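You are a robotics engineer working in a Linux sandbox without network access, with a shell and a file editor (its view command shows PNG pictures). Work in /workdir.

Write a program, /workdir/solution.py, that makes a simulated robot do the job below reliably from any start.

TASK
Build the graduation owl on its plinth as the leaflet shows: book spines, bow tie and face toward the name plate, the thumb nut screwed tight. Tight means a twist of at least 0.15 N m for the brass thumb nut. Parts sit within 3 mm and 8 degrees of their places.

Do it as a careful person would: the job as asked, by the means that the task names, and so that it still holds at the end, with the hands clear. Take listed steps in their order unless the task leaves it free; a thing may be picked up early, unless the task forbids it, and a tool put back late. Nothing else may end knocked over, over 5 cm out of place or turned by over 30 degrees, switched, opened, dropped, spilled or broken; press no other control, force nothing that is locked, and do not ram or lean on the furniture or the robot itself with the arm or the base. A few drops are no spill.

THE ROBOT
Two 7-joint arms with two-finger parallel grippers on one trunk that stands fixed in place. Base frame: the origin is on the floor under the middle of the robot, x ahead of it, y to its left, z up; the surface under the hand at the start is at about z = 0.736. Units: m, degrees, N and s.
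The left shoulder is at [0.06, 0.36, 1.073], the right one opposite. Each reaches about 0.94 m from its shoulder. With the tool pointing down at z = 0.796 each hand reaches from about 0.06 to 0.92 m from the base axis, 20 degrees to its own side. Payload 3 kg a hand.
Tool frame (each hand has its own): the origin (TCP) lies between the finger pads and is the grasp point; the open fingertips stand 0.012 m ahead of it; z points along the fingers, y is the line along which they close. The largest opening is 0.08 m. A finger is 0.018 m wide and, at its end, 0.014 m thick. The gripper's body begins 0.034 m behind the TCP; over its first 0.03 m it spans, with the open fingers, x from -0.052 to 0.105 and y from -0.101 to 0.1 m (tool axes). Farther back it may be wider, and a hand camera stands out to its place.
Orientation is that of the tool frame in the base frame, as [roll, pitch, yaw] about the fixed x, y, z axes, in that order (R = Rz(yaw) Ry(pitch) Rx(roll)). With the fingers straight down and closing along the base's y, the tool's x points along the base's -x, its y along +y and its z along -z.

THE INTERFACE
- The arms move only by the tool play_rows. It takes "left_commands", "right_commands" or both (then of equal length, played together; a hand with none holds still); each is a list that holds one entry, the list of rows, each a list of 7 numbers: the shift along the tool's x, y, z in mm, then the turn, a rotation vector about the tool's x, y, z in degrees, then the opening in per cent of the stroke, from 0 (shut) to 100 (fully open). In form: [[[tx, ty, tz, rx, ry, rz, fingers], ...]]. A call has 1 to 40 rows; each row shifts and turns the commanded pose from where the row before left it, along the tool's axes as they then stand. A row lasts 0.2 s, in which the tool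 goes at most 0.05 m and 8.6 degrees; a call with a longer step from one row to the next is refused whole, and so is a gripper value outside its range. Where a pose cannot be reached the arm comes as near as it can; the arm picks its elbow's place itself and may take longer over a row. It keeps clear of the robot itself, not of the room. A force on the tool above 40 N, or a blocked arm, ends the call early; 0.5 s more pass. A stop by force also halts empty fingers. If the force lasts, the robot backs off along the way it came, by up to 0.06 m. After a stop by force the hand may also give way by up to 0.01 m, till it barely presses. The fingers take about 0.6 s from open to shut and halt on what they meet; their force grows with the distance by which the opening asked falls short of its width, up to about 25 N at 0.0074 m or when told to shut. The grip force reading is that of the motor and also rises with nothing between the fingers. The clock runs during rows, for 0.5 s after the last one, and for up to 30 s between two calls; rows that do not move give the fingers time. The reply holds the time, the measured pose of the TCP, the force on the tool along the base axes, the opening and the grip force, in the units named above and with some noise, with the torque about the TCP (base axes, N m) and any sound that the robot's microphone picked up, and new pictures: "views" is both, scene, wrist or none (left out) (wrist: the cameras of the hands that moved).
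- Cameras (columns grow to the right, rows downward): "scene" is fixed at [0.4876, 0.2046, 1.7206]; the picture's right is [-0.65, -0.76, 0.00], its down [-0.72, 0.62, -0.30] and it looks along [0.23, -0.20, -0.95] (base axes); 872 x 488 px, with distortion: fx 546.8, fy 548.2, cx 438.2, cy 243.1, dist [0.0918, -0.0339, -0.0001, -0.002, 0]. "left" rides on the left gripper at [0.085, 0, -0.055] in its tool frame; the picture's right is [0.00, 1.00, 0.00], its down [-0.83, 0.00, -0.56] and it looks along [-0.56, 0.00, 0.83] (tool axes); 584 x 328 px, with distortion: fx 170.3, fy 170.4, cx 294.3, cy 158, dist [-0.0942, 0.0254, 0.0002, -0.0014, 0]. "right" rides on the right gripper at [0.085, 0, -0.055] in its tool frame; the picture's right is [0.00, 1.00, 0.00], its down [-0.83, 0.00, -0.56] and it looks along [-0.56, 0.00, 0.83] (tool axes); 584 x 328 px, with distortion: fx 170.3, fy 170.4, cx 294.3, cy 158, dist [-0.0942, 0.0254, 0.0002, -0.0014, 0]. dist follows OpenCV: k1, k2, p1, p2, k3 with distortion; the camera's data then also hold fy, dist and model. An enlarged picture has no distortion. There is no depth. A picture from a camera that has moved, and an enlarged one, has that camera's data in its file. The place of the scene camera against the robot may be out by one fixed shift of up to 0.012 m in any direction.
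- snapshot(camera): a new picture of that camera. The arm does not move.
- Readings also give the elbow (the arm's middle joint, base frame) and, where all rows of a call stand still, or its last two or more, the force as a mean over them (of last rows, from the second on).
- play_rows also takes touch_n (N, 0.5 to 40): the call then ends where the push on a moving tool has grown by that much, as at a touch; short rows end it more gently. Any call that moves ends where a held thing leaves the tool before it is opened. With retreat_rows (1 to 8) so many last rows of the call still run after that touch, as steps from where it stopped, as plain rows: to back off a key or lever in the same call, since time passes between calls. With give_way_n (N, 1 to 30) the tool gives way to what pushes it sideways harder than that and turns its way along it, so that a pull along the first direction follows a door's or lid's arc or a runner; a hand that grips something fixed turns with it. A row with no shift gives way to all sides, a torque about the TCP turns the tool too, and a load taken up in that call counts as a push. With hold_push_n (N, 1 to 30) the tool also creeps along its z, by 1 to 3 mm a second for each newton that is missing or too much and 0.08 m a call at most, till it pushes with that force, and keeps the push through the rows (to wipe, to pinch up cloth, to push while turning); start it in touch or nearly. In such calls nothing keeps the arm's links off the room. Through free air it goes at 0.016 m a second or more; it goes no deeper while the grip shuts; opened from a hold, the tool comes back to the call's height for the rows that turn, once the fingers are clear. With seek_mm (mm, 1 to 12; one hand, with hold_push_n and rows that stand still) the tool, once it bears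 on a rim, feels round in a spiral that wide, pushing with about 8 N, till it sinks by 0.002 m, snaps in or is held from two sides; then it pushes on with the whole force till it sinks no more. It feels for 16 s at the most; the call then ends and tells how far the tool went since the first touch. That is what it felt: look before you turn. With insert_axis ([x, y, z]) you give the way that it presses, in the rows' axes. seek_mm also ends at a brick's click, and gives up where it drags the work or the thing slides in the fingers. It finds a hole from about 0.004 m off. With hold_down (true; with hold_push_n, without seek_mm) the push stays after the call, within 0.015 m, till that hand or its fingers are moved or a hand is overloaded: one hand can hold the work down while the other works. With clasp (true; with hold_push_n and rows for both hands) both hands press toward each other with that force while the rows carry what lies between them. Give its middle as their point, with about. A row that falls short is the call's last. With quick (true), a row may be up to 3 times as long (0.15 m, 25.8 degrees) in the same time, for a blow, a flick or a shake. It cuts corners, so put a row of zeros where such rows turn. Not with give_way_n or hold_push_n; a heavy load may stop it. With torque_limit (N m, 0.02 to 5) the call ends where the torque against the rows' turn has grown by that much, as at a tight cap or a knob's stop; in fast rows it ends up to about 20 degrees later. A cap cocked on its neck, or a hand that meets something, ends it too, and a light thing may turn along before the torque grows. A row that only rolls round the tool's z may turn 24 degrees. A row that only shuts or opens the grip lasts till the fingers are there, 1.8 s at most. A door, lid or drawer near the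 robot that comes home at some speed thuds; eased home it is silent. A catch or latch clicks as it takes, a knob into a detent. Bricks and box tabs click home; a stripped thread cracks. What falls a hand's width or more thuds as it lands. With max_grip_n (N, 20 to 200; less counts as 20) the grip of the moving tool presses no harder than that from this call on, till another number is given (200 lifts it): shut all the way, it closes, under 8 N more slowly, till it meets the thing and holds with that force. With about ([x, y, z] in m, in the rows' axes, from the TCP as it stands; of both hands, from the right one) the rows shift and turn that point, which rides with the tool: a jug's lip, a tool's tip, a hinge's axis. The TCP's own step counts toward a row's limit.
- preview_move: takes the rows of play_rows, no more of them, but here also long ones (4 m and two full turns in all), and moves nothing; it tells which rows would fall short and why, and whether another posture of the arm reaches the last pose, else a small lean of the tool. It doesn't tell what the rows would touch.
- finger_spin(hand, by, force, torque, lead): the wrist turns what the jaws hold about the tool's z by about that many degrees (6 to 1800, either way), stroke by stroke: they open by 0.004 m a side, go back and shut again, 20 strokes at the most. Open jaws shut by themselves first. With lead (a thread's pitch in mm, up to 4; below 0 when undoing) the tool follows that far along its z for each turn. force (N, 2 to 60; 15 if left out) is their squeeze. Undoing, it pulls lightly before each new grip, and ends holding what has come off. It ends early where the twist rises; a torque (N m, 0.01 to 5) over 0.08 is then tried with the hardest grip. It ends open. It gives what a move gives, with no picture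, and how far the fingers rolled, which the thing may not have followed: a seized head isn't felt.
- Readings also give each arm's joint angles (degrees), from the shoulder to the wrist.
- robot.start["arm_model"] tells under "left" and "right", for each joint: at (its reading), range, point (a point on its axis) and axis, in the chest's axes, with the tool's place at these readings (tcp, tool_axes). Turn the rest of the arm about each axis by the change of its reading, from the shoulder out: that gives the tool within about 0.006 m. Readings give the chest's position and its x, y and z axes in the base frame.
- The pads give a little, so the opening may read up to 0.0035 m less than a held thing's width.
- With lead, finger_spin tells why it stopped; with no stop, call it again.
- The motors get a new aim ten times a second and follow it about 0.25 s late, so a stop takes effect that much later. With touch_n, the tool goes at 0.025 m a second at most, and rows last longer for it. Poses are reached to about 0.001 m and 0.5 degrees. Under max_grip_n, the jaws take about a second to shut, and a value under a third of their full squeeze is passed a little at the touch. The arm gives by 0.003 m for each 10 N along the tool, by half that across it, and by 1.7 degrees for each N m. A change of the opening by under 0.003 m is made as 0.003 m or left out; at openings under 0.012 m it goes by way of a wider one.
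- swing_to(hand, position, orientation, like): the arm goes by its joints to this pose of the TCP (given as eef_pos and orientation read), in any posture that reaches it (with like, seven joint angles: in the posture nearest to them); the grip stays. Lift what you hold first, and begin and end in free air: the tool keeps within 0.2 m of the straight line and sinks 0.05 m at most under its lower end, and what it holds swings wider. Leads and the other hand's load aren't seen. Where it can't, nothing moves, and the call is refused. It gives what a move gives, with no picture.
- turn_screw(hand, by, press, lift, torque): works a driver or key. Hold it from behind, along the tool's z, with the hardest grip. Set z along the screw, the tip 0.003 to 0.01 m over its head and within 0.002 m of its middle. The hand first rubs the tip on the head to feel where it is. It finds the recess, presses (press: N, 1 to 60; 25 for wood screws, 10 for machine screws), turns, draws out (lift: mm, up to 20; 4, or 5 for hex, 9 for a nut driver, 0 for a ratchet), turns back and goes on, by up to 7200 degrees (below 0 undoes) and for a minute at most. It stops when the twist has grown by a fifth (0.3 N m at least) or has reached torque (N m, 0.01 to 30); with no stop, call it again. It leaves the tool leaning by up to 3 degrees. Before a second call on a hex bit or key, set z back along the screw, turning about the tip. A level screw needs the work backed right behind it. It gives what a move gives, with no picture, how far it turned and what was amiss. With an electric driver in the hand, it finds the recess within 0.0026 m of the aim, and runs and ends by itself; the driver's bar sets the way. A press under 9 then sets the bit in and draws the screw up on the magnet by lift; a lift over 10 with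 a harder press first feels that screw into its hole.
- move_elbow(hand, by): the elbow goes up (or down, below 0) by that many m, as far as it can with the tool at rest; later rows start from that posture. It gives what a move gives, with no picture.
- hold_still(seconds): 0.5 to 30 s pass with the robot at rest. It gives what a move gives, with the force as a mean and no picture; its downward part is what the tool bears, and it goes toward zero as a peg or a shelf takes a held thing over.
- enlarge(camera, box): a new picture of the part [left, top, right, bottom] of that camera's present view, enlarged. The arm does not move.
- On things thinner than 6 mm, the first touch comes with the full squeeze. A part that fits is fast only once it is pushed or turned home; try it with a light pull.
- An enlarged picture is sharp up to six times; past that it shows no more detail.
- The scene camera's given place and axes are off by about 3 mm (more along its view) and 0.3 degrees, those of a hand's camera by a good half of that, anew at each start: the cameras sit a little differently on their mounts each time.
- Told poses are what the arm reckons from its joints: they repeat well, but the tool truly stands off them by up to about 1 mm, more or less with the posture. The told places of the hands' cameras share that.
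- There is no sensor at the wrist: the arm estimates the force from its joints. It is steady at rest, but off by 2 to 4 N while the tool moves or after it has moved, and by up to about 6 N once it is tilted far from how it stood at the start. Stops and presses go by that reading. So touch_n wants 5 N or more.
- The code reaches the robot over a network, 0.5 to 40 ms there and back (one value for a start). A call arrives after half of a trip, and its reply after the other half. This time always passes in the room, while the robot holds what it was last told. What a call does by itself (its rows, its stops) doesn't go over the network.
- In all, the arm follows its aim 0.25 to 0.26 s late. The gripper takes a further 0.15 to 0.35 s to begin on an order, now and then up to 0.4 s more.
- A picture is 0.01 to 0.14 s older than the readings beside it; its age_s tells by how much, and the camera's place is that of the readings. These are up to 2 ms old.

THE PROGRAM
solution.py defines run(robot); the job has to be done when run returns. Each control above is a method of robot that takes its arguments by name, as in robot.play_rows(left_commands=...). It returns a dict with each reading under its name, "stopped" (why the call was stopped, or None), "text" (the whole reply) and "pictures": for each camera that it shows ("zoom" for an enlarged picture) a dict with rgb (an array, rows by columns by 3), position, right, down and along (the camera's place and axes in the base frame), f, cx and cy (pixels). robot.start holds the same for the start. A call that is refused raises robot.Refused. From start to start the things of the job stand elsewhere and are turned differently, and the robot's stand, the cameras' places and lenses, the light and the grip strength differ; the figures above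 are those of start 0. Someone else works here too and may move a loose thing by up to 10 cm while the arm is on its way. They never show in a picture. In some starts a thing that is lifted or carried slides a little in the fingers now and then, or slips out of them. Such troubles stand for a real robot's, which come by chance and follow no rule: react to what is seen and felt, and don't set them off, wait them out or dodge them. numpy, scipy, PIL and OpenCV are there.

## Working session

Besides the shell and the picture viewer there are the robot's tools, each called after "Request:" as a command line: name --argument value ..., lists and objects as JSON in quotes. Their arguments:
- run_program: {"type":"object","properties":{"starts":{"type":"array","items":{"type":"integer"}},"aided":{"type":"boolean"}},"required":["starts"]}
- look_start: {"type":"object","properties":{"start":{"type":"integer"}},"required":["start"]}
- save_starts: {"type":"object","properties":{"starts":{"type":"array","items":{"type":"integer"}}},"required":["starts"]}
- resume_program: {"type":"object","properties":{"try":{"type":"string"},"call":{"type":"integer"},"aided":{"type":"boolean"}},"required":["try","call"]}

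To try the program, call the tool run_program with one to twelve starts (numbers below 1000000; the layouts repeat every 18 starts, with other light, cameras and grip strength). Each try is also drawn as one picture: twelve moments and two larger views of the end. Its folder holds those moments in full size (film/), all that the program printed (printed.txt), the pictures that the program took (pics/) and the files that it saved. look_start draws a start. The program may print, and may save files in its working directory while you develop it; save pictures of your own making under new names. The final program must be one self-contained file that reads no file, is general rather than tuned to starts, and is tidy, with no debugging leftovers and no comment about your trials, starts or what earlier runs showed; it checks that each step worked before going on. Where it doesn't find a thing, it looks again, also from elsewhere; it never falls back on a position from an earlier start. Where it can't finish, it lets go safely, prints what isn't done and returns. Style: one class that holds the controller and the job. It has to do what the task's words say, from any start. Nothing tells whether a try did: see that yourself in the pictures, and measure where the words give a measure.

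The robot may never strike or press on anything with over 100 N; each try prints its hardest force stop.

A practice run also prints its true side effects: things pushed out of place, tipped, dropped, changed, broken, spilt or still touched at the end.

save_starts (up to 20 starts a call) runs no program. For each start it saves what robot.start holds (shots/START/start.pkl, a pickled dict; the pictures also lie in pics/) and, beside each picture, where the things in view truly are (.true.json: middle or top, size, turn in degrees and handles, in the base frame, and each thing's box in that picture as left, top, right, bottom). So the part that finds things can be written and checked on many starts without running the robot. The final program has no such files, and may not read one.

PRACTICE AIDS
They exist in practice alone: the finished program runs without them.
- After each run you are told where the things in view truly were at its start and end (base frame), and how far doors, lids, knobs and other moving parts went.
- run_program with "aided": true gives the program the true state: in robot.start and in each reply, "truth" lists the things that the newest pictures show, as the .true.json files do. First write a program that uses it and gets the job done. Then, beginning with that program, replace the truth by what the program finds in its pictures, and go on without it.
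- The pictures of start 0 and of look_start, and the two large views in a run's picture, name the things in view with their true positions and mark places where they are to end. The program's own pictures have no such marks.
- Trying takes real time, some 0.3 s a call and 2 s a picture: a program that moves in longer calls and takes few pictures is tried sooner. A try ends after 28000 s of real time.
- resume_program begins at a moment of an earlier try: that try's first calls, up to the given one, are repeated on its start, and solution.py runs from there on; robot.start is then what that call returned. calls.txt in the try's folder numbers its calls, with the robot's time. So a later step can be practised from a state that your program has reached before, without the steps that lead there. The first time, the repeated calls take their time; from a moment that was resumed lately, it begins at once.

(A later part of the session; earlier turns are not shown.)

View /workdir/runs/064_start5026/film.png

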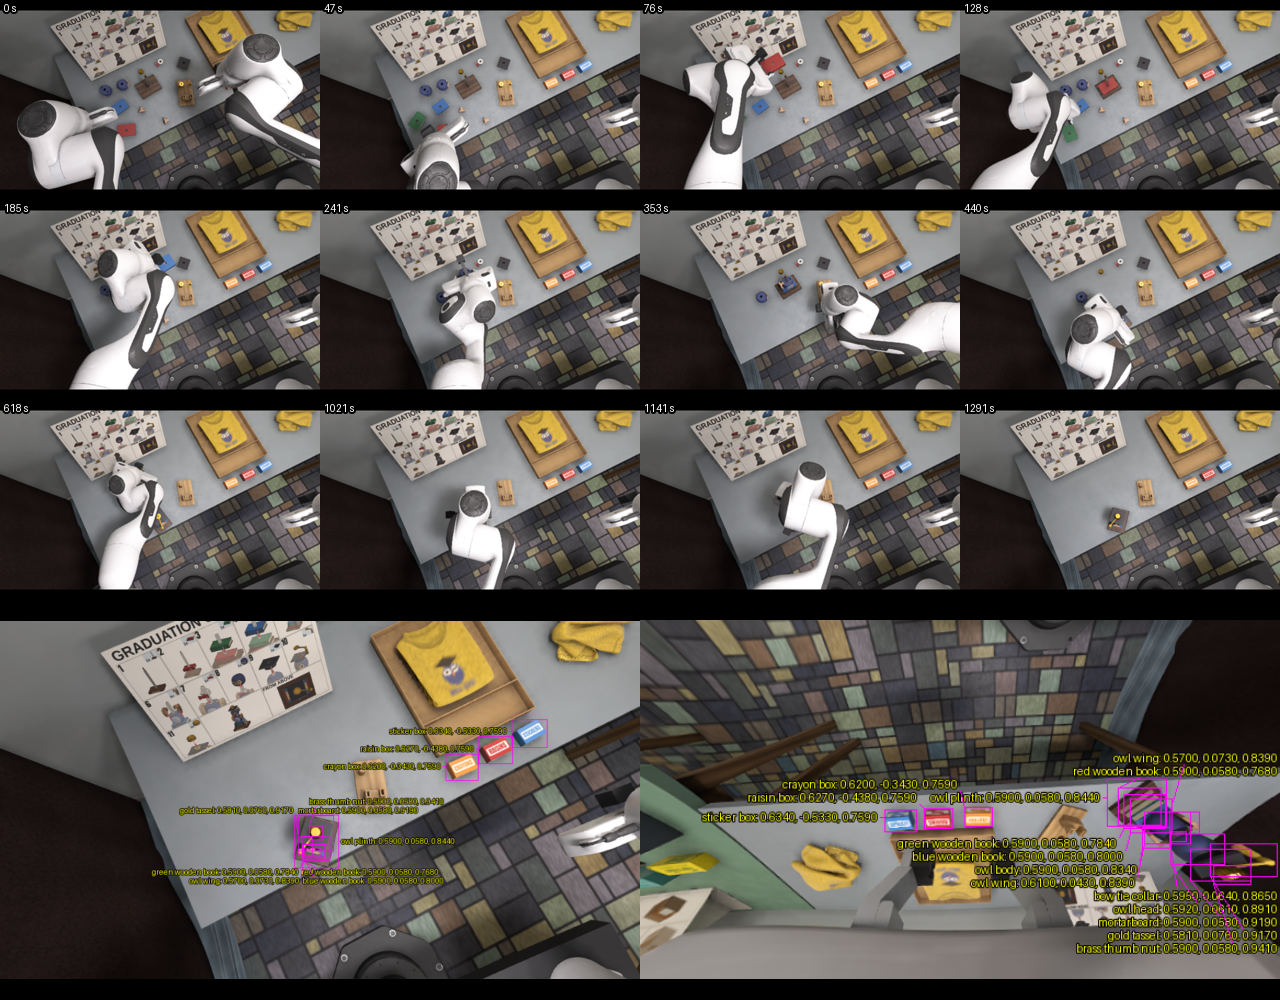

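Request:
run_program --starts '[5028,5029,5030,5031,5032,5033]'

```text
start 5028: the program ran to its end; ended at 1664 s after 830 calls; force stops 0; side effects: none; picture: runs/065_start5028/film.png
truly, at the start (base frame, m): owl plinth middle [0.796, 0.116, 0.841], turned -89.0 degrees; red wooden book middle [0.756, 0.258, 0.75], turned 59.0 degrees; green wooden book middle [0.821, 0.383, 0.75], turned -118.0 degrees; blue wooden book middle [0.885, 0.016, 0.75], turned 75.0 degrees; owl body middle [0.647, 0.285, 0.768], turned -15.0 degrees; owl wing middle [0.762, -0.054, 0.764], turned 144.0 degrees; owl wing middle [0.63, -0.102, 0.766], turned 70.0 degrees; bow tie collar middle [0.781, -0.166, 0.748], turned -115.0 degrees; owl head middle [0.884, 0.242, 0.762], turned 180.0 degrees; mortarboard middle [0.736, -0.089, 0.75], turned -117.0 degrees; gold tassel middle [0.685, 0.018, 0.778], turned -89.0 degrees; brass thumb nut middle [0.698, 0.176, 0.75], turned 75.0 degrees; crayon box middle [0.612, -0.254, 0.755], turned -96.0 degrees; raisin box middle [0.607, -0.349, 0.755], turned -93.0 degrees; sticker box middle [0.603, -0.444, 0.755], turned -90.0 degrees; wing stand middle [0.65, 0.019, 0.771], turned -89.0 degrees
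truly, at the end (base frame, m): owl plinth middle [0.768, 0.113, 0.841], turned 170.0 degrees; red wooden book middle [0.768, 0.113, 0.764], turned 171.0 degrees; green wooden book middle [0.768, 0.113, 0.78], turned 171.0 degrees; blue wooden book middle [0.768, 0.113, 0.796], turned 170.0 degrees; owl body middle [0.768, 0.113, 0.83], turned 170.0 degrees; owl wing middle [0.793, 0.109, 0.836], turned -10.0 degrees; owl wing middle [0.744, 0.117, 0.836], turned 170.0 degrees; bow tie collar middle [0.769, 0.121, 0.862], turned 169.0 degrees; owl head middle [0.769, 0.116, 0.888], turned 169.0 degrees; mortarboard middle [0.768, 0.113, 0.916], turned 169.0 degrees; gold tassel middle [0.749, 0.122, 0.914], turned 154.0 degrees; brass thumb nut middle [0.768, 0.113, 0.937], turned -30.0 degrees; raisin box middle [0.607, -0.349, 0.755], turned -93.0 degrees; sticker box middle [0.603, -0.444, 0.755], turned -90.0 degrees; crayon box middle [0.612, -0.254, 0.755], turned -96.0 degrees
Trouble: the second wing is not where it was.
The owl is built and its nut is tight.

start 5029: the program ran to its end; ended at 1144 s after 547 calls; force stops 0; side effects: none; picture: runs/065_start5029/film.png
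truly, at the start (base frame, m): owl plinth middle [0.787, 0.098, 0.835], turned -81.0 degrees; red wooden book middle [0.583, 0.225, 0.745], turned -3.0 degrees; green wooden book middle [0.617, 0.383, 0.745], turned 69.0 degrees; blue wooden book middle [0.623, 0.112, 0.745], turned -72.0 degrees; owl body middle [0.807, 0.403, 0.763], turned -129.0 degrees; owl wing middle [0.678, 0.195, 0.76], turned 84.0 degrees; owl wing middle [0.689, 0.147, 0.76], turned -49.0 degrees; bow tie collar middle [0.621, -0.177, 0.743], turned 37.0 degrees; owl head middle [0.789, 0.256, 0.757], turned 43.0 degrees; mortarboard middle [0.787, -0.137, 0.745], turned 35.0 degrees; gold tassel middle [0.739, -0.023, 0.773], turned -79.0 degrees; brass thumb nut middle [0.562, -0.06, 0.744], turned -22.0 degrees; crayon box middle [0.618, -0.26, 0.75], turned -86.0 degrees; raisin box middle [0.629, -0.355, 0.75], turned -83.0 degrees; sticker box middle [0.64, -0.449, 0.75], turned -80.0 degrees; wing stand middle [0.704, -0.029, 0.766], turned -79.0 degrees
truly, at the end (base frame, m): owl plinth middle [0.716, 0.363, 0.835], turned -150.0 degrees; red wooden book middle [0.716, 0.363, 0.759], turned -151.0 degrees; green wooden book middle [0.716, 0.363, 0.775], turned -151.0 degrees; blue wooden book middle [0.715, 0.363, 0.791], turned -151.0 degrees; owl body middle [0.716, 0.363, 0.825], turned -151.0 degrees; owl wing middle [0.737, 0.375, 0.83], turned 30.0 degrees; owl wing middle [0.694, 0.351, 0.83], turned -151.0 degrees; bow tie collar middle [0.712, 0.369, 0.857], turned -151.0 degrees; owl head middle [0.715, 0.366, 0.883], turned -151.0 degrees; mortarboard middle [0.716, 0.363, 0.911], turned -61.0 degrees; gold tassel middle [0.695, 0.359, 0.908], turned -170.0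 degrees; brass thumb nut middle [0.716, 0.363, 0.932], turned -14.0 degrees; raisin box middle [0.629, -0.355, 0.75], turned -83.0 degrees; crayon box middle [0.618, -0.26, 0.75], turned -86.0 degrees; sticker box middle [0.64, -0.449, 0.75], turned -80.0 degrees
The owl is built and its nut is tight.

start 5030: the program ran to its end; ended at 1660 s after 823 calls; force stops 0; side effects: none; picture: runs/065_start5030/film.png
truly, at the start (base frame, m): owl plinth middle [0.779, 0.119, 0.835], turned -11.0 degrees; red wooden book middle [0.859, 0.408, 0.744], turned -110.0 degrees; green wooden book middle [0.709, 0.239, 0.744], turned -125.0 degrees; blue wooden book middle [0.589, 0.114, 0.744], turned 71.0 degrees; owl body middle [0.666, 0.359, 0.762], turned -101.0 degrees; owl wing middle [0.668, 0.085, 0.76], turned -88.0 degrees; owl wing middle [0.746, -0.073, 0.76], turned 175.0 degrees; bow tie collar middle [0.799, 0.008, 0.742], turned -72.0 degrees; owl head middle [0.878, 0.241, 0.756], turned -25.0 degrees; mortarboard middle [0.764, -0.113, 0.744], turned -49.0 degrees; gold tassel middle [0.668, -0.012, 0.772], turned -97.0 degrees; brass thumb nut middle [0.862, 0.03, 0.744], turned 44.0 degrees; raisin box middle [0.577, -0.312, 0.749], turned -93.0 degrees; crayon box middle [0.581, -0.217, 0.749], turned -96.0 degrees; sticker box middle [0.572, -0.407, 0.749], turned -90.0 degrees; wing stand middle [0.634, -0.006, 0.765], turned -97.0 degrees
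truly, at the end (base frame, m): owl plinth middle [0.671, 0.365, 0.835], turned 69.0 degrees; red wooden book middle [0.671, 0.365, 0.758], turned 69.0 degrees; green wooden book middle [0.671, 0.365, 0.774], turned 69.0 degrees; blue wooden book middle [0.671, 0.365, 0.79], turned 69.0 degrees; owl body middle [0.671, 0.365, 0.824], turned 69.0 degrees; owl wing middle [0.68, 0.388, 0.83], turned 69.0 degrees; owl wing middle [0.662, 0.341, 0.83], turned -110.0 degrees; bow tie collar middle [0.678, 0.362, 0.856], turned 67.0 degrees; owl head middle [0.674, 0.364, 0.882], turned 66.0 degrees; mortarboard middle [0.671, 0.365, 0.91], turned -114.0 degrees; gold tassel middle [0.685, 0.381, 0.908], turned 49.0 degrees; brass thumb nut middle [0.671, 0.365, 0.931], turned -97.0 degrees; sticker box middle [0.572, -0.407, 0.749], turned -90.0 degrees; raisin box middle [0.577, -0.312, 0.749], turned -93.0 degrees; crayon box middle [0.581, -0.217, 0.749], turned -96.0 degrees
Trouble: the second wing has turned in the hand.
The owl is built and its nut is tight.

start 5031: the program ran to its end; ended at 1430 s after 836 calls; force stops 0; side effects: none; picture: runs/065_start5031/film.png
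truly, at the start (base frame, m): owl plinth middle [0.8, 0.178, 0.845], turned -136.0 degrees; red wooden book middle [0.554, 0.433, 0.754], turned 12.0 degrees; green wooden book middle [0.713, 0.283, 0.754], turned -176.0 degrees; blue wooden book middle [0.582, 0.283, 0.754], turned -82.0 degrees; owl body middle [0.666, 0.517, 0.772], turned -21.0 degrees; owl wing middle [0.669, 0.356, 0.77], turned 24.0 degrees; owl wing middle [0.774, 0.37, 0.77], turned -49.0 degrees; bow tie collar middle [0.616, 0.169, 0.752], turned 61.0 degrees; owl head middle [0.697, 0.432, 0.766], turned -3.0 degrees; mortarboard middle [0.763, 0.032, 0.754], turned 169.0 degrees; gold tassel middle [0.669, 0.067, 0.782], turned -96.0 degrees; brass thumb nut middle [0.669, -0.037, 0.754], turned -47.0 degrees; wing stand middle [0.635, 0.072, 0.775], turned -96.0 degrees; crayon box middle [0.601, -0.157, 0.759], turned -86.0 degrees; raisin box middle [0.612, -0.251, 0.759], turned -83.0 degrees
truly, at the end (base frame, m): owl plinth middle [0.727, 0.183, 0.845], turned 64.0 degrees; red wooden book middle [0.727, 0.183, 0.768], turned 63.0 degrees; green wooden book middle [0.727, 0.182, 0.784], turned 63.0 degrees; blue wooden book middle [0.727, 0.182, 0.8], turned 63.0 degrees; owl body middle [0.727, 0.182, 0.834], turned 63.0 degrees; owl wing middle [0.738, 0.205, 0.84], turned 63.0 degrees; owl wing middle [0.716, 0.16, 0.84], turned -117.0 degrees; bow tie collar middle [0.734, 0.179, 0.866], turned 62.0 degrees; owl head middle [0.73, 0.181, 0.892], turned 61.0 degrees; mortarboard middle [0.727, 0.182, 0.92], turned 62.0 degrees; gold tassel middle [0.743, 0.197, 0.918], turned 41.0 degrees; brass thumb nut middle [0.727, 0.183, 0.941], turned 148.0 degrees; sticker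 box middle [0.623, -0.345, 0.759], turned -80.0 degrees; raisin box middle [0.612, -0.251, 0.759], turned -83.0 degrees; crayon box middle [0.601, -0.157, 0.759], turned -86.0 degrees
Trouble: the red book is not where it was.
Trouble: the head has slipped out of the hand.
The owl is built and its nut is tight.

start 5032: the program ran to its end; ended at 1356 s after 727 calls; force stops 0; side effects: none; picture: runs/065_start5032/film.png
truly, at the start (base frame, m): owl plinth middle [0.585, 0.225, 0.835], turned 124.0 degrees; red wooden book middle [0.712, 0.18, 0.744], turned -90.0 degrees; green wooden book middle [0.611, 0.376, 0.744], turned 163.0 degrees; blue wooden book middle [0.796, 0.079, 0.744], turned -115.0 degrees; owl body middle [0.758, 0.358, 0.762], turned 98.0 degrees; owl wing middle [0.841, -0.026, 0.76], turned 39.0 degrees; owl wing middle [0.748, 0.266, 0.76], turned 31.0 degrees; bow tie collar middle [0.885, -0.155, 0.742], turned -72.0 degrees; owl head middle [0.803, 0.181, 0.756], turned 76.0 degrees; mortarboard middle [0.726, -0.126, 0.744], turned -115.0 degrees; gold tassel middle [0.686, -0.021, 0.772], turned -85.0 degrees; brass thumb nut middle [0.598, -0.105, 0.744], turned 78.0 degrees; wing stand middle [0.651, -0.023, 0.765], turned -85.0 degrees; crayon box middle [0.583, -0.245, 0.749], turned -92.0 degrees; raisin box middle [0.585, -0.34, 0.749], turned -89.0 degrees; gift tray middle [0.813, -0.335, 0.751], turned -89.0 degrees
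truly, at the end (base frame, m): owl plinth middle [0.579, 0.228, 0.835], turned 93.0 degrees; red wooden book middle [0.579, 0.228, 0.758], turned 93.0 degrees; green wooden book middle [0.579, 0.228, 0.774], turned 92.0 degrees; blue wooden book middle [0.579, 0.228, 0.79], turned 92.0 degrees; owl body middle [0.579, 0.228, 0.824], turned 92.0 degrees; owl wing middle [0.578, 0.253, 0.83], turned 92.0 degrees; owl wing middle [0.58, 0.203, 0.83], turned -88.0 degrees; bow tie collar middle [0.586, 0.228, 0.856], turned 92.0 degrees; owl head middle [0.582, 0.227, 0.882], turned 89.0 degrees; mortarboard middle [0.579, 0.227, 0.91], turned 1.0 degrees; gold tassel middle [0.585, 0.247, 0.908], turned 72.0 degrees; brass thumb nut middle [0.579, 0.228, 0.931], turned -31.0 degrees; raisin box middle [0.585, -0.34, 0.749], turned -89.0 degrees; sticker box middle [0.587, -0.435, 0.749], turned -86.0 degrees; crayon box middle [0.583, -0.245, 0.749], turned -92.0 degrees
Trouble: the blue book has slipped out of the hand.
Trouble: the right hand did not get there (stopped in row 3 (right hand): the force on the tool changed by as much as was asked; the commanded pose now lies on the row's line, as far along as the tool got).
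The owl is built and its nut is tight.

start 5033: the program ran to its end; ended at 1460 s after 760 calls; force stops 0; side effects: none; picture: runs/065_start5033/film.png
truly, at the start (base frame, m): owl plinth middle [0.643, -0.081, 0.835], turned 179.0 degrees; red wooden book middle [0.638, 0.092, 0.745], turned 120.0 degrees; green wooden book middle [0.622, 0.241, 0.745], turned -30.0 degrees; blue wooden book middle [0.901, 0.217, 0.745], turned -174.0 degrees; owl body middle [0.749, 0.214, 0.763], turned -100.0 degrees; owl wing middle [0.603, -0.245, 0.76], turned -171.0 degrees; owl wing middle [0.759, 0.031, 0.76], turned -106.0 degrees; bow tie collar middle [0.594, -0.341, 0.743], turned -97.0 degrees; owl head middle [0.805, -0.054, 0.757], turned -124.0 degrees; mortarboard middle [0.849, -0.302, 0.745], turned 167.0 degrees; gold tassel middle [0.704, -0.182, 0.773], turned -91.0 degrees; brass thumb nut middle [0.796, -0.189, 0.744], turned 130.0 degrees; wing stand middle [0.669, -0.18, 0.766], turned -91.0 degrees; crayon box middle [0.588, -0.408, 0.75], turned -95.0 degrees; raisin box middle [0.585, -0.503, 0.75], turned -92.0 degrees; sticker box middle [0.582, -0.598, 0.75], turned -89.0 degrees
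truly, at the end (base frame, m): owl plinth middle [0.65, 0.079, 0.835], turned -22.0 degrees; red wooden book middle [0.65, 0.079, 0.759], turned -22.0 degrees; green wooden book middle [0.651, 0.079, 0.775], turned -22.0 degrees; blue wooden book middle [0.651, 0.079, 0.791], turned -25.0 degrees; owl body middle [0.65, 0.079, 0.825], turned -22.0 degrees; owl wing middle [0.673, 0.07, 0.83], turned -23.0 degrees; owl wing middle [0.627, 0.088, 0.83], turned 158.0 degrees; bow tie collar middle [0.647, 0.072, 0.857], turned -23.0 degrees; owl head middle [0.649, 0.076, 0.883], turned -23.0 degrees; mortarboard middle [0.65, 0.079, 0.911], turned -114.0 degrees; gold tassel middle [0.666, 0.065, 0.908], turned -42.0 degrees; brass thumb nut middle [0.65, 0.079, 0.932], turned -100.0 degrees; crayon box middle [0.588, -0.408, 0.75], turned -95.0 degrees; raisin box middle [0.585, -0.503, 0.75], turned -92.0 degrees; sticker box middle [0.582, -0.598, 0.75], turned -89.0 degrees; wing stand middle [0.669, -0.181, 0.766], turned -91.0 degrees
Trouble: the plinth has slipped out of the hand.
Trouble: the nut has slipped out of the hand.
Trouble: the nut has slipped out of the hand.
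The owl is built and its nut is tight.
```

```bash
cd /workdir; ls runs/065_start5033; head -3 runs/065_start5033/calls.txt; for s in 5031 5032 5033; do echo == $s; awk 'NF>4' runs/065_start$s/calls.txt | cut -c1-170 | head -14; done
```

```text
calls.txt
film
film.png
pics
printed.txt
solution.py
1 3.0 s play_rows
2 5.1 s play_rows
3 7.1 s play_rows
== 5031
== 5032
== 5033
```

View /workdir/runs/065_start5033/film.png

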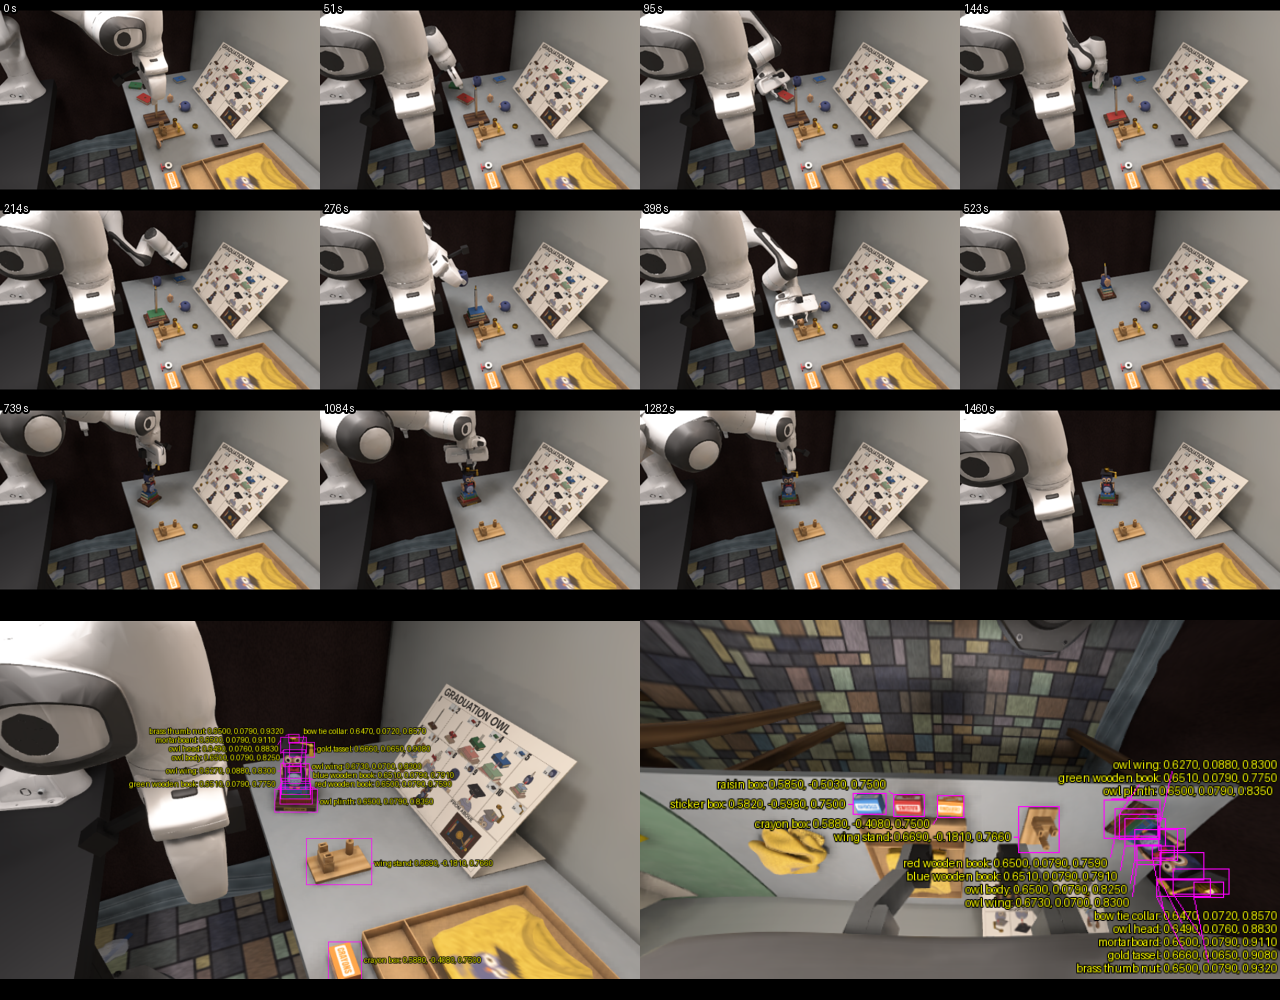

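Request:
run_program --starts '[5034,5035,5036,5037,5038,5039]'

```text
start 5034: the program ran to its end; ended at 4714 s after 2919 calls; force stops 0; side effects: none; picture: runs/066_start5034/film.png
truly, at the start (base frame, m): owl plinth middle [0.7, 0.294, 0.844], turned -151.0 degrees; red wooden book middle [0.802, 0.497, 0.754], turned 100.0 degrees; green wooden book middle [0.662, 0.513, 0.754], turned -171.0 degrees; blue wooden book middle [0.683, 0.412, 0.754], turned 141.0 degrees; owl body middle [0.578, 0.423, 0.772], turned 81.0 degrees; owl wing middle [0.607, 0.057, 0.769], turned -92.0 degrees; owl wing middle [0.762, 0.01, 0.769], turned -85.0 degrees; bow tie collar middle [0.9, 0.148, 0.752], turned -128.0 degrees; owl head middle [0.883, 0.238, 0.766], turned 5.0 degrees; mortarboard middle [0.689, 0.004, 0.754], turned -47.0 degrees; gold tassel middle [0.797, 0.172, 0.782], turned -81.0 degrees; brass thumb nut middle [0.67, 0.097, 0.753], turned -90.0 degrees; crayon box middle [0.66, -0.159, 0.759], turned -86.0 degrees; raisin box middle [0.671, -0.253, 0.759], turned -83.0 degrees; sticker box middle [0.682, -0.347, 0.759], turned -80.0 degrees; gift tray middle [0.897, -0.226, 0.761], turned -83.0 degrees
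truly, at the end (base frame, m): owl plinth middle [0.71, 0.46, 0.844], turned 45.0 degrees; red wooden book middle [0.71, 0.46, 0.768], turned 45.0 degrees; green wooden book middle [0.71, 0.46, 0.784], turned 45.0 degrees; blue wooden book middle [0.71, 0.46, 0.8], turned 45.0 degrees; owl body middle [0.71, 0.46, 0.834], turned 45.0 degrees; owl wing middle [0.692, 0.443, 0.839], turned -135.0 degrees; bow tie collar middle [0.716, 0.455, 0.866], turned 44.0 degrees; owl head middle [0.713, 0.458, 0.892], turned 42.0 degrees; mortarboard middle [0.711, 0.46, 0.92], turned -48.0 degrees; gold tassel middle [0.73, 0.468, 0.917], turned 24.0 degrees; brass thumb nut middle [0.71, 0.46, 0.941], turned 122.0 degrees; sticker box middle [0.682, -0.347, 0.759], turned -80.0 degrees; raisin box middle [0.671, -0.253, 0.759], turned -83.0 degrees; crayon box middle [0.66, -0.159, 0.759], turned -86.0 degrees
Trouble: the nut does not get tight.
Trouble: the nut does not get tight.
Trouble: the nut does not get tight.
Trouble: the nut does not get tight.
Trouble: the nut does not get tight.
Trouble: the nut does not get tight.
Trouble: the nut does not get tight.
Trouble: the left hand did not get there (stopped in row 1 (left hand): the force on the tool changed by as much as was asked; the commanded pose now lies on the row's line, as far along as the tool got).
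The owl is built and its nut is tight.

start 5035: the program ran to its end; ended at 154 s after 116 calls; force stops 0; side effects: none; picture: runs/066_start5035/film.png
truly, at the start (base frame, m): owl plinth middle [0.751, 0.084, 0.828], turned -13.0 degrees; red wooden book middle [0.689, 0.24, 0.738], turned -160.0 degrees; green wooden book middle [0.901, 0.39, 0.738], turned 120.0 degrees; blue wooden book middle [0.622, 0.387, 0.738], turned 32.0 degrees; owl body middle [0.723, 0.338, 0.756], turned 166.0 degrees; owl wing middle [0.861, -0.146, 0.753], turned -51.0 degrees; owl wing middle [0.804, -0.069, 0.753], turned -129.0 degrees; bow tie collar middle [0.623, 0.105, 0.736], turned -75.0 degrees; owl head middle [0.816, 0.202, 0.75], turned 154.0 degrees; mortarboard middle [0.726, -0.147, 0.738], turned 30.0 degrees; gold tassel middle [0.753, -0.033, 0.766], turned -93.0 degrees; brass thumb nut middle [0.854, 0.067, 0.738], turned 101.0 degrees; crayon box middle [0.602, -0.254, 0.743], turned -94.0 degrees; raisin box middle [0.601, -0.349, 0.743], turned -91.0 degrees; sticker box middle [0.599, -0.444, 0.743], turned -88.0 degrees; wing stand middle [0.718, -0.03, 0.759], turned -93.0 degrees
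truly, at the end (base frame, m): owl plinth middle [0.731, 0.082, 0.828], turned 75.0 degrees; red wooden book middle [0.664, 0.23, 0.738], turned -150.0 degrees; green wooden book middle [0.901, 0.39, 0.738], turned 120.0 degrees; blue wooden book middle [0.622, 0.387, 0.738], turned 32.0 degrees; owl body middle [0.723, 0.338, 0.756], turned 166.0 degrees; owl wing middle [0.861, -0.146, 0.753], turned -51.0 degrees; owl wing middle [0.804, -0.069, 0.753], turned -129.0 degrees; bow tie collar middle [0.623, 0.105, 0.736], turned -75.0 degrees; owl head middle [0.816, 0.202, 0.75], turned 154.0 degrees; mortarboard middle [0.726, -0.147, 0.738], turned 30.0 degrees; gold tassel middle [0.753, -0.033, 0.766], turned -93.0 degrees; brass thumb nut middle [0.854, 0.067, 0.738], turned 101.0 degrees; raisin box middle [0.601, -0.349, 0.743], turned -91.0 degrees; sticker box middle [0.599, -0.444, 0.743], turned -88.0 degrees; crayon box middle [0.602, -0.254, 0.743], turned -94.0 degrees
Trouble: the left hand has no free way.
Trouble: the left hand has no free way.
Trouble: the left hand has no free way.
Trouble: the left hand has no free way.
Trouble: the left hand has no free way.
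Trouble: the left hand did not get there (out of reach).
Trouble: the left hand did not get there (out of reach).
Trouble: the left hand has no free way.
Trouble: the left hand has no free way.
Trouble: the left hand has no free way.
Trouble: the left hand did not get there (out of reach).
Trouble: the left hand has no free way.
Not done: red book, green book, blue book, body, wing, second wing, collar, head, mortarboard, tassel, nut.

start 5036: the program ran to its end; ended at 1274 s after 627 calls; force stops 0; side effects: none; picture: runs/066_start5036/film.png
truly, at the start (base frame, m): owl plinth middle [0.722, 0.257, 0.84], turned 31.0 degrees; red wooden book middle [0.588, 0.158, 0.75], turned 143.0 degrees; green wooden book middle [0.656, 0.395, 0.75], turned 99.0 degrees; blue wooden book middle [0.866, 0.067, 0.75], turned -123.0 degrees; owl body middle [0.878, 0.385, 0.768], turned 76.0 degrees; owl wing middle [0.805, -0.113, 0.765], turned -170.0 degrees; owl wing middle [0.613, 0.304, 0.765], turned -7.0 degrees; bow tie collar middle [0.601, 0.023, 0.748], turned -147.0 degrees; owl head middle [0.775, 0.407, 0.762], turned -38.0 degrees; mortarboard middle [0.635, -0.141, 0.75], turned -107.0 degrees; gold tassel middle [0.766, 0.053, 0.778], turned -79.0 degrees; brass thumb nut middle [0.681, 0.16, 0.749], turned -173.0 degrees; crayon box middle [0.603, -0.272, 0.755], turned -92.0 degrees; wing stand middle [0.731, 0.047, 0.771], turned -79.0 degrees
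truly, at the end (base frame, m): owl plinth middle [0.787, 0.279, 0.84], turned 17.0 degrees; red wooden book middle [0.787, 0.279, 0.764], turned 17.0 degrees; green wooden book middle [0.787, 0.279, 0.78], turned 15.0 degrees; blue wooden book middle [0.788, 0.279, 0.795], turned 17.0 degrees; owl body middle [0.788, 0.279, 0.829], turned 17.0 degrees; owl wing middle [0.764, 0.272, 0.835], turned -163.0 degrees; owl wing middle [0.811, 0.287, 0.835], turned 17.0 degrees; bow tie collar middle [0.79, 0.272, 0.861], turned 16.0 degrees; owl head middle [0.788, 0.276, 0.887], turned 16.0 degrees; mortarboard middle [0.788, 0.279, 0.915], turned -74.0 degrees; gold tassel middle [0.809, 0.279, 0.913], turned -1.0 degrees; brass thumb nut middle [0.787, 0.279, 0.937], turned 125.0 degrees; raisin box middle [0.604, -0.367, 0.755], turned -89.0 degrees; sticker box middle [0.606, -0.462, 0.755], turned -86.0 degrees; crayon box middle [0.603, -0.272, 0.755], turned -92.0 degrees
Trouble: the left forearm has no room.
The owl is built and its nut is tight.

start 5037: the program ran to its end; ended at 1397 s after 737 calls; force stops 0; side effects: none; picture: runs/066_start5037/film.png
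truly, at the start (base frame, m): owl plinth middle [0.753, 0.027, 0.843], turned -147.0 degrees; red wooden book middle [0.645, 0.177, 0.753], turned -172.0 degrees; green wooden book middle [0.639, 0.282, 0.753], turned -122.0 degrees; blue wooden book middle [0.818, 0.184, 0.753], turned 12.0 degrees; owl body middle [0.752, 0.274, 0.771], turned 25.0 degrees; owl wing middle [0.601, -0.109, 0.768], turned -25.0 degrees; owl wing middle [0.625, -0.23, 0.768], turned -178.0 degrees; bow tie collar middle [0.616, 0.074, 0.751], turned -124.0 degrees; owl head middle [0.93, 0.254, 0.765], turned -130.0 degrees; mortarboard middle [0.838, -0.24, 0.753], turned -97.0 degrees; gold tassel middle [0.778, -0.122, 0.781], turned -91.0 degrees; brass thumb nut middle [0.873, -0.118, 0.752], turned 107.0 degrees; crayon box middle [0.636, -0.365, 0.758], turned -89.0 degrees; raisin box middle [0.642, -0.46, 0.758], turned -86.0 degrees; wing stand middle [0.743, -0.121, 0.774], turned -91.0 degrees; sticker box middle [0.649, -0.554, 0.758], turned -83.0 degrees
truly, at the end (base frame, m): owl plinth middle [0.715, 0.017, 0.843], turned 126.0 degrees; red wooden book middle [0.715, 0.017, 0.767], turned 126.0 degrees; green wooden book middle [0.715, 0.017, 0.783], turned 126.0 degrees; blue wooden book middle [0.715, 0.017, 0.799], turned 125.0 degrees; owl body middle [0.715, 0.017, 0.833], turned 126.0 degrees; owl wing middle [0.729, -0.003, 0.838], turned -54.0 degrees; owl wing middle [0.7, 0.037, 0.838], turned 126.0 degrees; bow tie collar middle [0.721, 0.021, 0.865], turned 125.0 degrees; owl head middle [0.717, 0.019, 0.89], turned 124.0 degrees; mortarboard middle [0.715, 0.017, 0.918], turned -146.0 degrees; gold tassel middle [0.709, 0.036, 0.916], turned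 107.0 degrees; brass thumb nut middle [0.715, 0.017, 0.94], turned 10.0 degrees; crayon box middle [0.636, -0.365, 0.758], turned -89.0 degrees; raisin box middle [0.642, -0.46, 0.758], turned -86.0 degrees; sticker box middle [0.649, -0.554, 0.758], turned -83.0 degrees
Trouble: the blue book has slipped out of the hand.
Trouble: the tassel has turned in the hand.
The owl is built and its nut is tight.

start 5038: the program ran to its end; ended at 649 s after 653 calls; force stops 0; side effects: none; picture: runs/066_start5038/film.png
truly, at the start (base frame, m): owl plinth middle [0.841, 0.015, 0.841], turned 178.0 degrees; red wooden book middle [0.752, 0.159, 0.75], turned -149.0 degrees; green wooden book middle [0.724, 0.286, 0.75], turned -164.0 degrees; blue wooden book middle [0.876, 0.181, 0.75], turned -79.0 degrees; owl body middle [0.962, 0.292, 0.768], turned -100.0 degrees; owl wing middle [0.945, -0.008, 0.765], turned 3.0 degrees; owl wing middle [0.727, -0.237, 0.765], turned 70.0 degrees; bow tie collar middle [0.658, -0.265, 0.748], turned -171.0 degrees; owl head middle [0.889, -0.14, 0.762], turned 163.0 degrees; mortarboard middle [0.899, -0.26, 0.75], turned -19.0 degrees; gold tassel middle [0.785, -0.13, 0.778], turned -127.0 degrees; brass thumb nut middle [0.719, 0.004, 0.75], turned 41.0 degrees; crayon box middle [0.628, -0.354, 0.755], turned -99.0 degrees; raisin box middle [0.618, -0.448, 0.755], turned -96.0 degrees
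truly, at the end (base frame, m): owl plinth middle [0.696, 0.267, 0.841], turned -135.0 degrees; red wooden book middle [0.695, 0.267, 0.764], turned -135.0 degrees; green wooden book middle [0.695, 0.267, 0.78], turned -135.0 degrees; blue wooden book middle [0.695, 0.267, 0.796], turned -135.0 degrees; owl body middle [0.962, 0.292, 0.768], turned -100.0 degrees; owl wing middle [0.945, -0.008, 0.765], turned 3.0 degrees; owl wing middle [0.727, -0.237, 0.765], turned 70.0 degrees; bow tie collar middle [0.658, -0.265, 0.748], turned -171.0 degrees; owl head middle [0.889, -0.14, 0.762], turned 163.0 degrees; mortarboard middle [0.899, -0.26, 0.75], turned -19.0 degrees; gold tassel middle [0.785, -0.13, 0.778], turned -127.0 degrees; brass thumb nut middle [0.719, 0.004, 0.75], turned 41.0 degrees; raisin box middle [0.618, -0.448, 0.755], turned -96.0 degrees; crayon box middle [0.628, -0.354, 0.755], turned -99.0 degrees; sticker box middle [0.608, -0.543, 0.755], turned -93.0 degrees
Trouble: no grip is free on the body.
Trouble: no grip is free on the body.
Trouble: no grip is free on the body.
Trouble: no grip is free on the body.
Trouble: no grip is free on the body.
Trouble: no grip is free on the body.
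Trouble: no grip is free on the body.
Trouble: no grip is free on the body.
Trouble: no grip is free on the body.
Trouble: no grip is free on the body.
Trouble: no grip is free on the body.
Trouble: no grip is free on the body.
Not done: body, wing, second wing, collar, head, mortarboard, tassel, nut.

start 5039: the program ran to its end; ended at 1206 s after 575 calls; force stops 0; side effects: none; picture: runs/066_start5039/film.png
truly, at the start (base frame, m): owl plinth middle [0.757, 0.046, 0.829], turned 3.0 degrees; red wooden book middle [0.656, 0.177, 0.738], turned 115.0 degrees; green wooden book middle [0.584, 0.395, 0.738], turned 129.0 degrees; blue wooden book middle [0.659, 0.29, 0.738], turned -178.0 degrees; owl body middle [0.752, 0.36, 0.756], turned -58.0 degrees; owl wing middle [0.664, 0.027, 0.737], turned 133.0 degrees; owl wing middle [0.839, -0.031, 0.754], turned 112.0 degrees; bow tie collar middle [0.799, -0.188, 0.736], turned -132.0 degrees; owl head middle [0.79, 0.159, 0.75], turned -97.0 degrees; mortarboard middle [0.616, 0.077, 0.738], turned 167.0 degrees; gold tassel middle [0.694, -0.069, 0.766], turned -92.0 degrees; brass thumb nut middle [0.769, -0.077, 0.738], turned 99.0 degrees; crayon box middle [0.575, -0.287, 0.743], turned -92.0 degrees; raisin box middle [0.576, -0.382, 0.743], turned -89.0 degrees; wing stand middle [0.659, -0.067, 0.759], turned -92.0 degrees; sticker box middle [0.577, -0.477, 0.743], turned -86.0 degrees
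truly, at the end (base frame, m): owl plinth middle [0.653, 0.279, 0.829], turned 54.0 degrees; red wooden book middle [0.653, 0.279, 0.752], turned 54.0 degrees; green wooden book middle [0.653, 0.279, 0.768], turned 54.0 degrees; blue wooden book middle [0.653, 0.278, 0.784], turned 54.0 degrees; owl body middle [0.653, 0.279, 0.818], turned 54.0 degrees; owl wing middle [0.668, 0.299, 0.824], turned 53.0 degrees; owl wing middle [0.639, 0.259, 0.824], turned -126.0 degrees; bow tie collar middle [0.659, 0.274, 0.85], turned 53.0 degrees; owl head middle [0.655, 0.277, 0.876], turned 53.0 degrees; mortarboard middle [0.653, 0.279, 0.904], turned -127.0 degrees; gold tassel middle [0.67, 0.291, 0.902], turned 36.0 degrees; brass thumb nut middle [0.653, 0.279, 0.925], turned 140.0 degrees; raisin box middle [0.576, -0.382, 0.743], turned -89.0 degrees; crayon box middle [0.575, -0.287, 0.743], turned -92.0 degrees; sticker box middle [0.577, -0.477, 0.743], turned -86.0 degrees
The owl is built and its nut is tight.
```

View /workdir/runs/066_start5035/film.png

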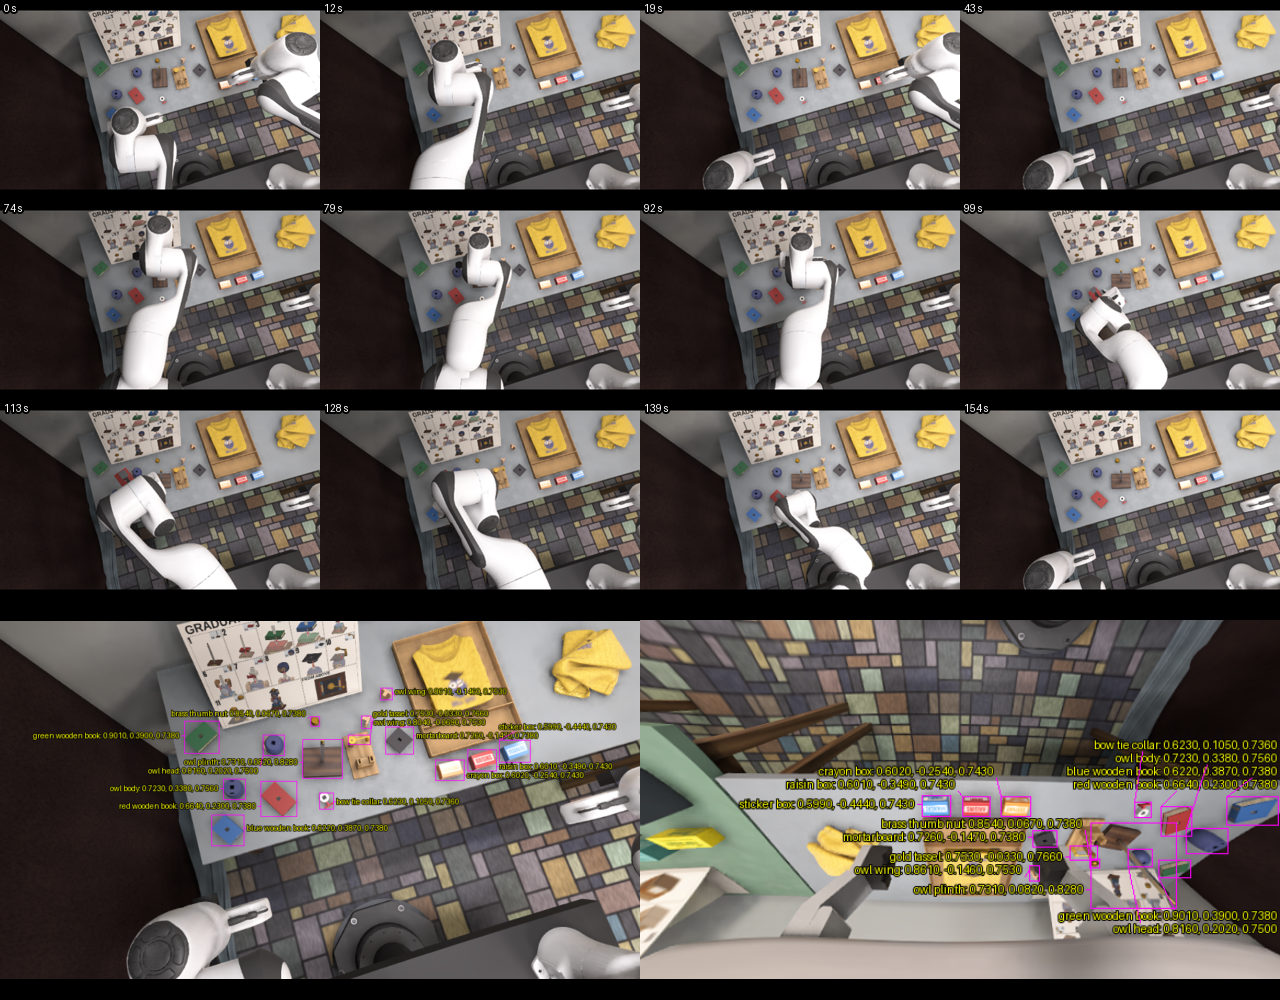

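```bash
cd /workdir; sed -n '75,116p' runs/066_start5035/calls.txt | tr '\n' ';'; cat dev.py; cat tmp/devsol.py
```

```text
75 101.7 s play_rows;76 101.7 s enlarge;77 104.5 s play_rows;78 106.5 s play_rows;79 107.5 s play_rows;80 108.4 s play_rows;81 109.9 s play_rows;82 109.9 s enlarge;83 112.6 s play_rows;84 114.0 s play_rows;85 115.5 s play_rows;86 116.9 s play_rows;87 118.4 s play_rows;88 119.9 s play_rows;89 121.8 s play_rows;90 122.8 s play_rows;91 124.1 s play_rows;92 125.1 s play_rows;93 126.1 s play_rows;94 127.8 s play_rows;95 130.2 s play_rows;96 132.2 s play_rows;97 133.7 s play_rows;98 139.1 s play_rows;99 141.2 s play_rows;100 142.6 s play_rows;101 144.3 s play_rows;102 146.4 s play_rows;103 151.1 s swing_to;104 154.4 s play_rows;"""Development wrapper: logs, compares with truth, saves overlays."""
import sys,os,time,pickle,traceback
sys.path[:0]=['/workdir','/workdir/tmp']
import owl
from owl import *
from data import NAMES,draw,dif
np.set_printoptions(precision=1,suppress=True,linewidth=200)
class Spy:
    def __init__(s,robot,log): s.r=robot;s.start=robot.start;s.Refused=robot.Refused;s.truth={};s.log=log;s.n=0;s.t=0;s.note(robot.start)
    def note(s,r):
        T={}
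        for t in r.get('truth') or []:
            if t['name'] in NAMES: T.setdefault(NAMES[t['name']],[]).append(t)
        s.truth.update(T); s.t=r.get('t',s.t)
        if 'left_joint angles' in r: vars(s).setdefault('joints',[]).append((s.n,r['left_joint angles'],r['right_joint angles']))
    def __getattr__(s,name):
        def f(**k):
            r=getattr(s.r,name)(**k);s.n+=1;s.note(r)
            extra=[l[:230] for l in r['text'].split('\n') if l and not l.startswith(('left_','right_','chest','t:','stops so far','hardest press')) and 'joints allow' not in l]
            if name not in('snapshot','enlarge') and (extra or r['stopped']): s.log('!!',name,extra or r['stopped'],r.get(k.get('hand','')+'_joint angles',''))
            return r
        return f
def fmt(p):
    if not isinstance(p,np.ndarray) or p.shape!=(4,4):
        if isinstance(p,Record) and hasattr(p,'width'):
            g=p.pose;return f"grip(z{g[:3,2]} x{g[:3,0]} at{g[:3,3]*1000})"
        if isinstance(p,Record) and hasattr(p,'cost'): return ' '.join(f'{k}={fmt(v)}' for k,v in vars(p).items())
        if isinstance(p,(float,np.floating)): return f'{p:.2f}'
        if isinstance(p,tuple): return '/'.join(map(fmt,p))
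        if isinstance(p,(list,Record)): return '..'
        return str(p)
    return f"({p[0,3]*1e3:.1f},{p[1,3]*1e3:.1f},{p[2,3]*1e3:.1f} y{np.degrees(np.arctan2(p[1,0],p[0,0])):.1f} t{np.degrees(np.arccos(np.clip(p[2,2],-1,1))):.1f})"
class Dev(OwlBuilder):
    depth=0
    def __init__(s,robot):
        s.f=open('log.txt','w');s.t0=time.time();s.k=0;s.cases=[];s.store={};os.makedirs('ov',exist_ok=True)
        super().__init__(Spy(robot,s.log))
        cfg=eval(open('/workdir/tmp/cfg.txt').read());s.rng=np.random.default_rng();s.drops=[n for n in SEATS if s.rng.random()<cfg.get(n,cfg['p'])]
    def log(s,*a): print(f'{s.robot.n:4d} {s.robot.t:4.0f}'+' '*s.depth,*a,file=s.f,flush=True)
    def err(s,name):
        T=s.robot.truth.get(name.replace('second ',''))
        if not T or name not in s.known or name=='leaflet': return ''
        p=s.known[name];m=placed(p,SHAPES[name].middle[None])[0];t=min(T,key=lambda t:norm(t['centre']-m));sym=SYMMETRY.get(name,360)
        e=(m-t['centre'])*1000
        return f"err[{e[0]:.1f} {e[1]:.1f} {e[2]:.1f} y{(np.degrees(np.arctan2(p[1,0],p[0,0]))-t['yaw']+sym/2)%sym-sym/2:.0f} T{t['tilt']}]"
    def case(s,kind,name,views,guess):
        if not views or name not in s.known: return ''
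        s.k+=1
        for v in views:
            if not hasattr(v,'key'): v.key=len(s.store);s.store[v.key]=(0,dict(vars(v),rgb=cv2.imencode('.jpg',np.uint8(np.clip(v.rgb*160,0,255)))[1],maps={},screens=[([q.corners for q in f.solids],p) for f,p in v.screens]))
        s.cases.append(dict(k=s.k,kind=kind,name=name,views=[v.key for v in views],guess=guess,known=dict(s.known),built=dict(s.built),truth=dict(s.robot.truth),held=s.held and dict(vars(s.held)),tools={h:s.tool(h) for h in HANDS},z=s.table.z))
        ims=[draw(v,[(SHAPES[name],s.known[name])],s.things(name)) for v in views[-4:]]
        from mont import mont
        mont(ims,f'ov/{s.k:03d}.jpg',min(2,len(ims)))
        q=grade(SHAPES[name],s.known[name],views,s.things(name),[.05]*6,.001)[0]
        for v in views: v.maps={}
        return f'#{s.k} q{q:.2f}'
    def measure(s,name,views,*a,**k):
        g=s.known[name]
        try: return super().measure(name,views,*a,**k)
        finally: s.log('measure',name,s.case('measure',name,views,g),fmt(s.known[name]),'moved',dif(s.known[name],g),s.err(name))
    def close_up(s,hand,name,*a):
        v=super().close_up(hand,name,*a);s.recent=getattr(s,'recent',[])[-3:]+[v];return v
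    def check_grasp(s,*a,**k):
        h=s.held;b=h.pose;g=h.prior;r='FAIL'
        try: r=super().check_grasp(*a,**k);return r
        finally: s.log('grasp',r,s.case('grasp',h.name,s.recent[-1:],g),'moved',dif(h.pose,b),fmt(s.known[h.name]),s.err(h.name),f'op{s.opening(h.hand):.1f}')
    def examine(s,name,*a):
        g=s.known[name];s.recent=[];q=super().examine(name,*a);s.log('examine',name,s.case('examine',name,s.recent,g),fmt(s.known.get(name)),s.err(name));return q
    def identify(s,views):
        t=time.time();r=super().identify(views);s.log('identify',f'{time.time()-t:.0f}s z{s.table.z:.4f} wall{s.wall:.2f}','doubt',r,'missing',[n for n in SHAPES if n not in s.known],s.case('survey','plinth',views,None))
        s.log('  ',' '.join(n[:4]+s.err(n)[3:] for n in s.known));return r
    def rel(s):
        T=s.robot.truth
        if 'plinth' not in T: return ''
        return ' '.join(f"{n[:3]}{(T[n][0]['yaw']-T['plinth'][0]['yaw']+m/2)%m-m/2:.0f}" for n,m in(('collar',360),('head',360),('mortarboard',90),('tassel',360),('nut',360)))+f" h{(T['nut'][0]['centre'][2]-T['plinth'][0]['centre'][2])*1e3:.0f} "+f"T{rotvec(s.built['tassel'])[2]:.0f} "+s.err('plinth')
    def calibrate(s,hand):
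        super().calibrate(hand);s.log('calibrate',hand,s.arms[hand].offset*1000)
    def follow(s,hand,path,*a,**k):
        h=s.held
        if h and len(path)>3 and h.name in s.drops and s.rng.random()<.6:
            s.drops.remove(h.name);n=s.rng.integers(2,len(path)+1);super().follow(hand,path[:n],*a,**k);s.log('INJECT DROP',h.name,fmt(s.known[h.name]))
            s.arms[hand].jaws=min(80,h.width+6);s.play(hand,[[*s.rng.normal(0,4,2),0,0,s.rng.normal(0,2),0]]*4);s.arms[hand].aim=s.tool(hand);s.arms[hand].jaws=0;s.play(hand,[STILL]*4);path=[]
        r=super().follow(hand,path,*a,**k)
        if not r: s.log('follow FAILED',hand,fmt(s.tool(hand)),'aim',fmt(path[-1]) if len(path) else '',s.reading[hand+'_joint angles'],s.reading[hand+'_ft_force'])
        return r
    def outlook(s,*a):
        s.quiet=1;c=super().outlook(*a);s.quiet=0;s.outl=getattr(s,'outl',[])+[round(c)];return c
    def bring_in_reach(s,*a):
        s.outl=[];t=time.time()
        try: return super().bring_in_reach(*a)
        finally: s.log('BRING_IN_REACH done',s.outl)
    def save(s):
        pickle.dump(dict(joints=s.robot.joints,cases=s.cases,views={k:v[1] for k,v in s.store.items()}),open('cases.pkl','wb'))
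        s.log('END real',round(time.time()-s.t0),'built',len(s.built))
def traced(name,before=False):
    def f(s,*a,**k):
        t=time.time()
        if before: s.log(name.upper(),*map(fmt,a))
        s.depth+=1
        try: r=getattr(OwlBuilder,name)(s,*a,**k)
        except Exception as e:
            if not hasattr(e,'seen'): e.seen=1;s.log('RAISED',repr(e),[f'{x.name}:{x.lineno}' for x in traceback.extract_tb(e.__traceback__) if 'owl.py' in x.filename])
            raise
        finally: s.depth-=1
        if not before and not s.quiet: s.log(name,*map(fmt,a[name=='lower':][:1]),'->',fmt(r),f'{time.time()-t:.0f}s',*([s.rel(),fmt(s.tool(a[0]))] if name=='follow_owl' else []))
        return r
    if hasattr(OwlBuilder,name): setattr(Dev,name,f)
for n in('plan','lower','follow_owl','nip_up'): traced(n)
owl.OwlBuilder.quiet=0
for n in('add','survey','put_down','mount','recover','tighten','set_aside','unwind','inspect','clear_way','shift_to','fish_out'): traced(n,True)
KEEP=('owl','handled','sites','tight','arms','chest','known','built','held','table','wall','clutter','seats')
def persist(s,step,*names):
    pickle.dump({k:getattr(s,k) for k in KEEP},open(f'state{s.robot.n}.pkl','wb'));return OwlBuilder.persist(s,step,*names)
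Dev.persist=persist
def run(robot,job='build',state=None):
    if state: robot.start.setdefault('arm_model',{})
    d=Dev(robot)
    if state: vars(d).update(pickle.load(open(state,'rb')))
    try: getattr(d,job)() if isinstance(job,str) else job(d)
    finally: d.save()
import sys; sys.path.insert(0,'/workdir')
from dev import run
```

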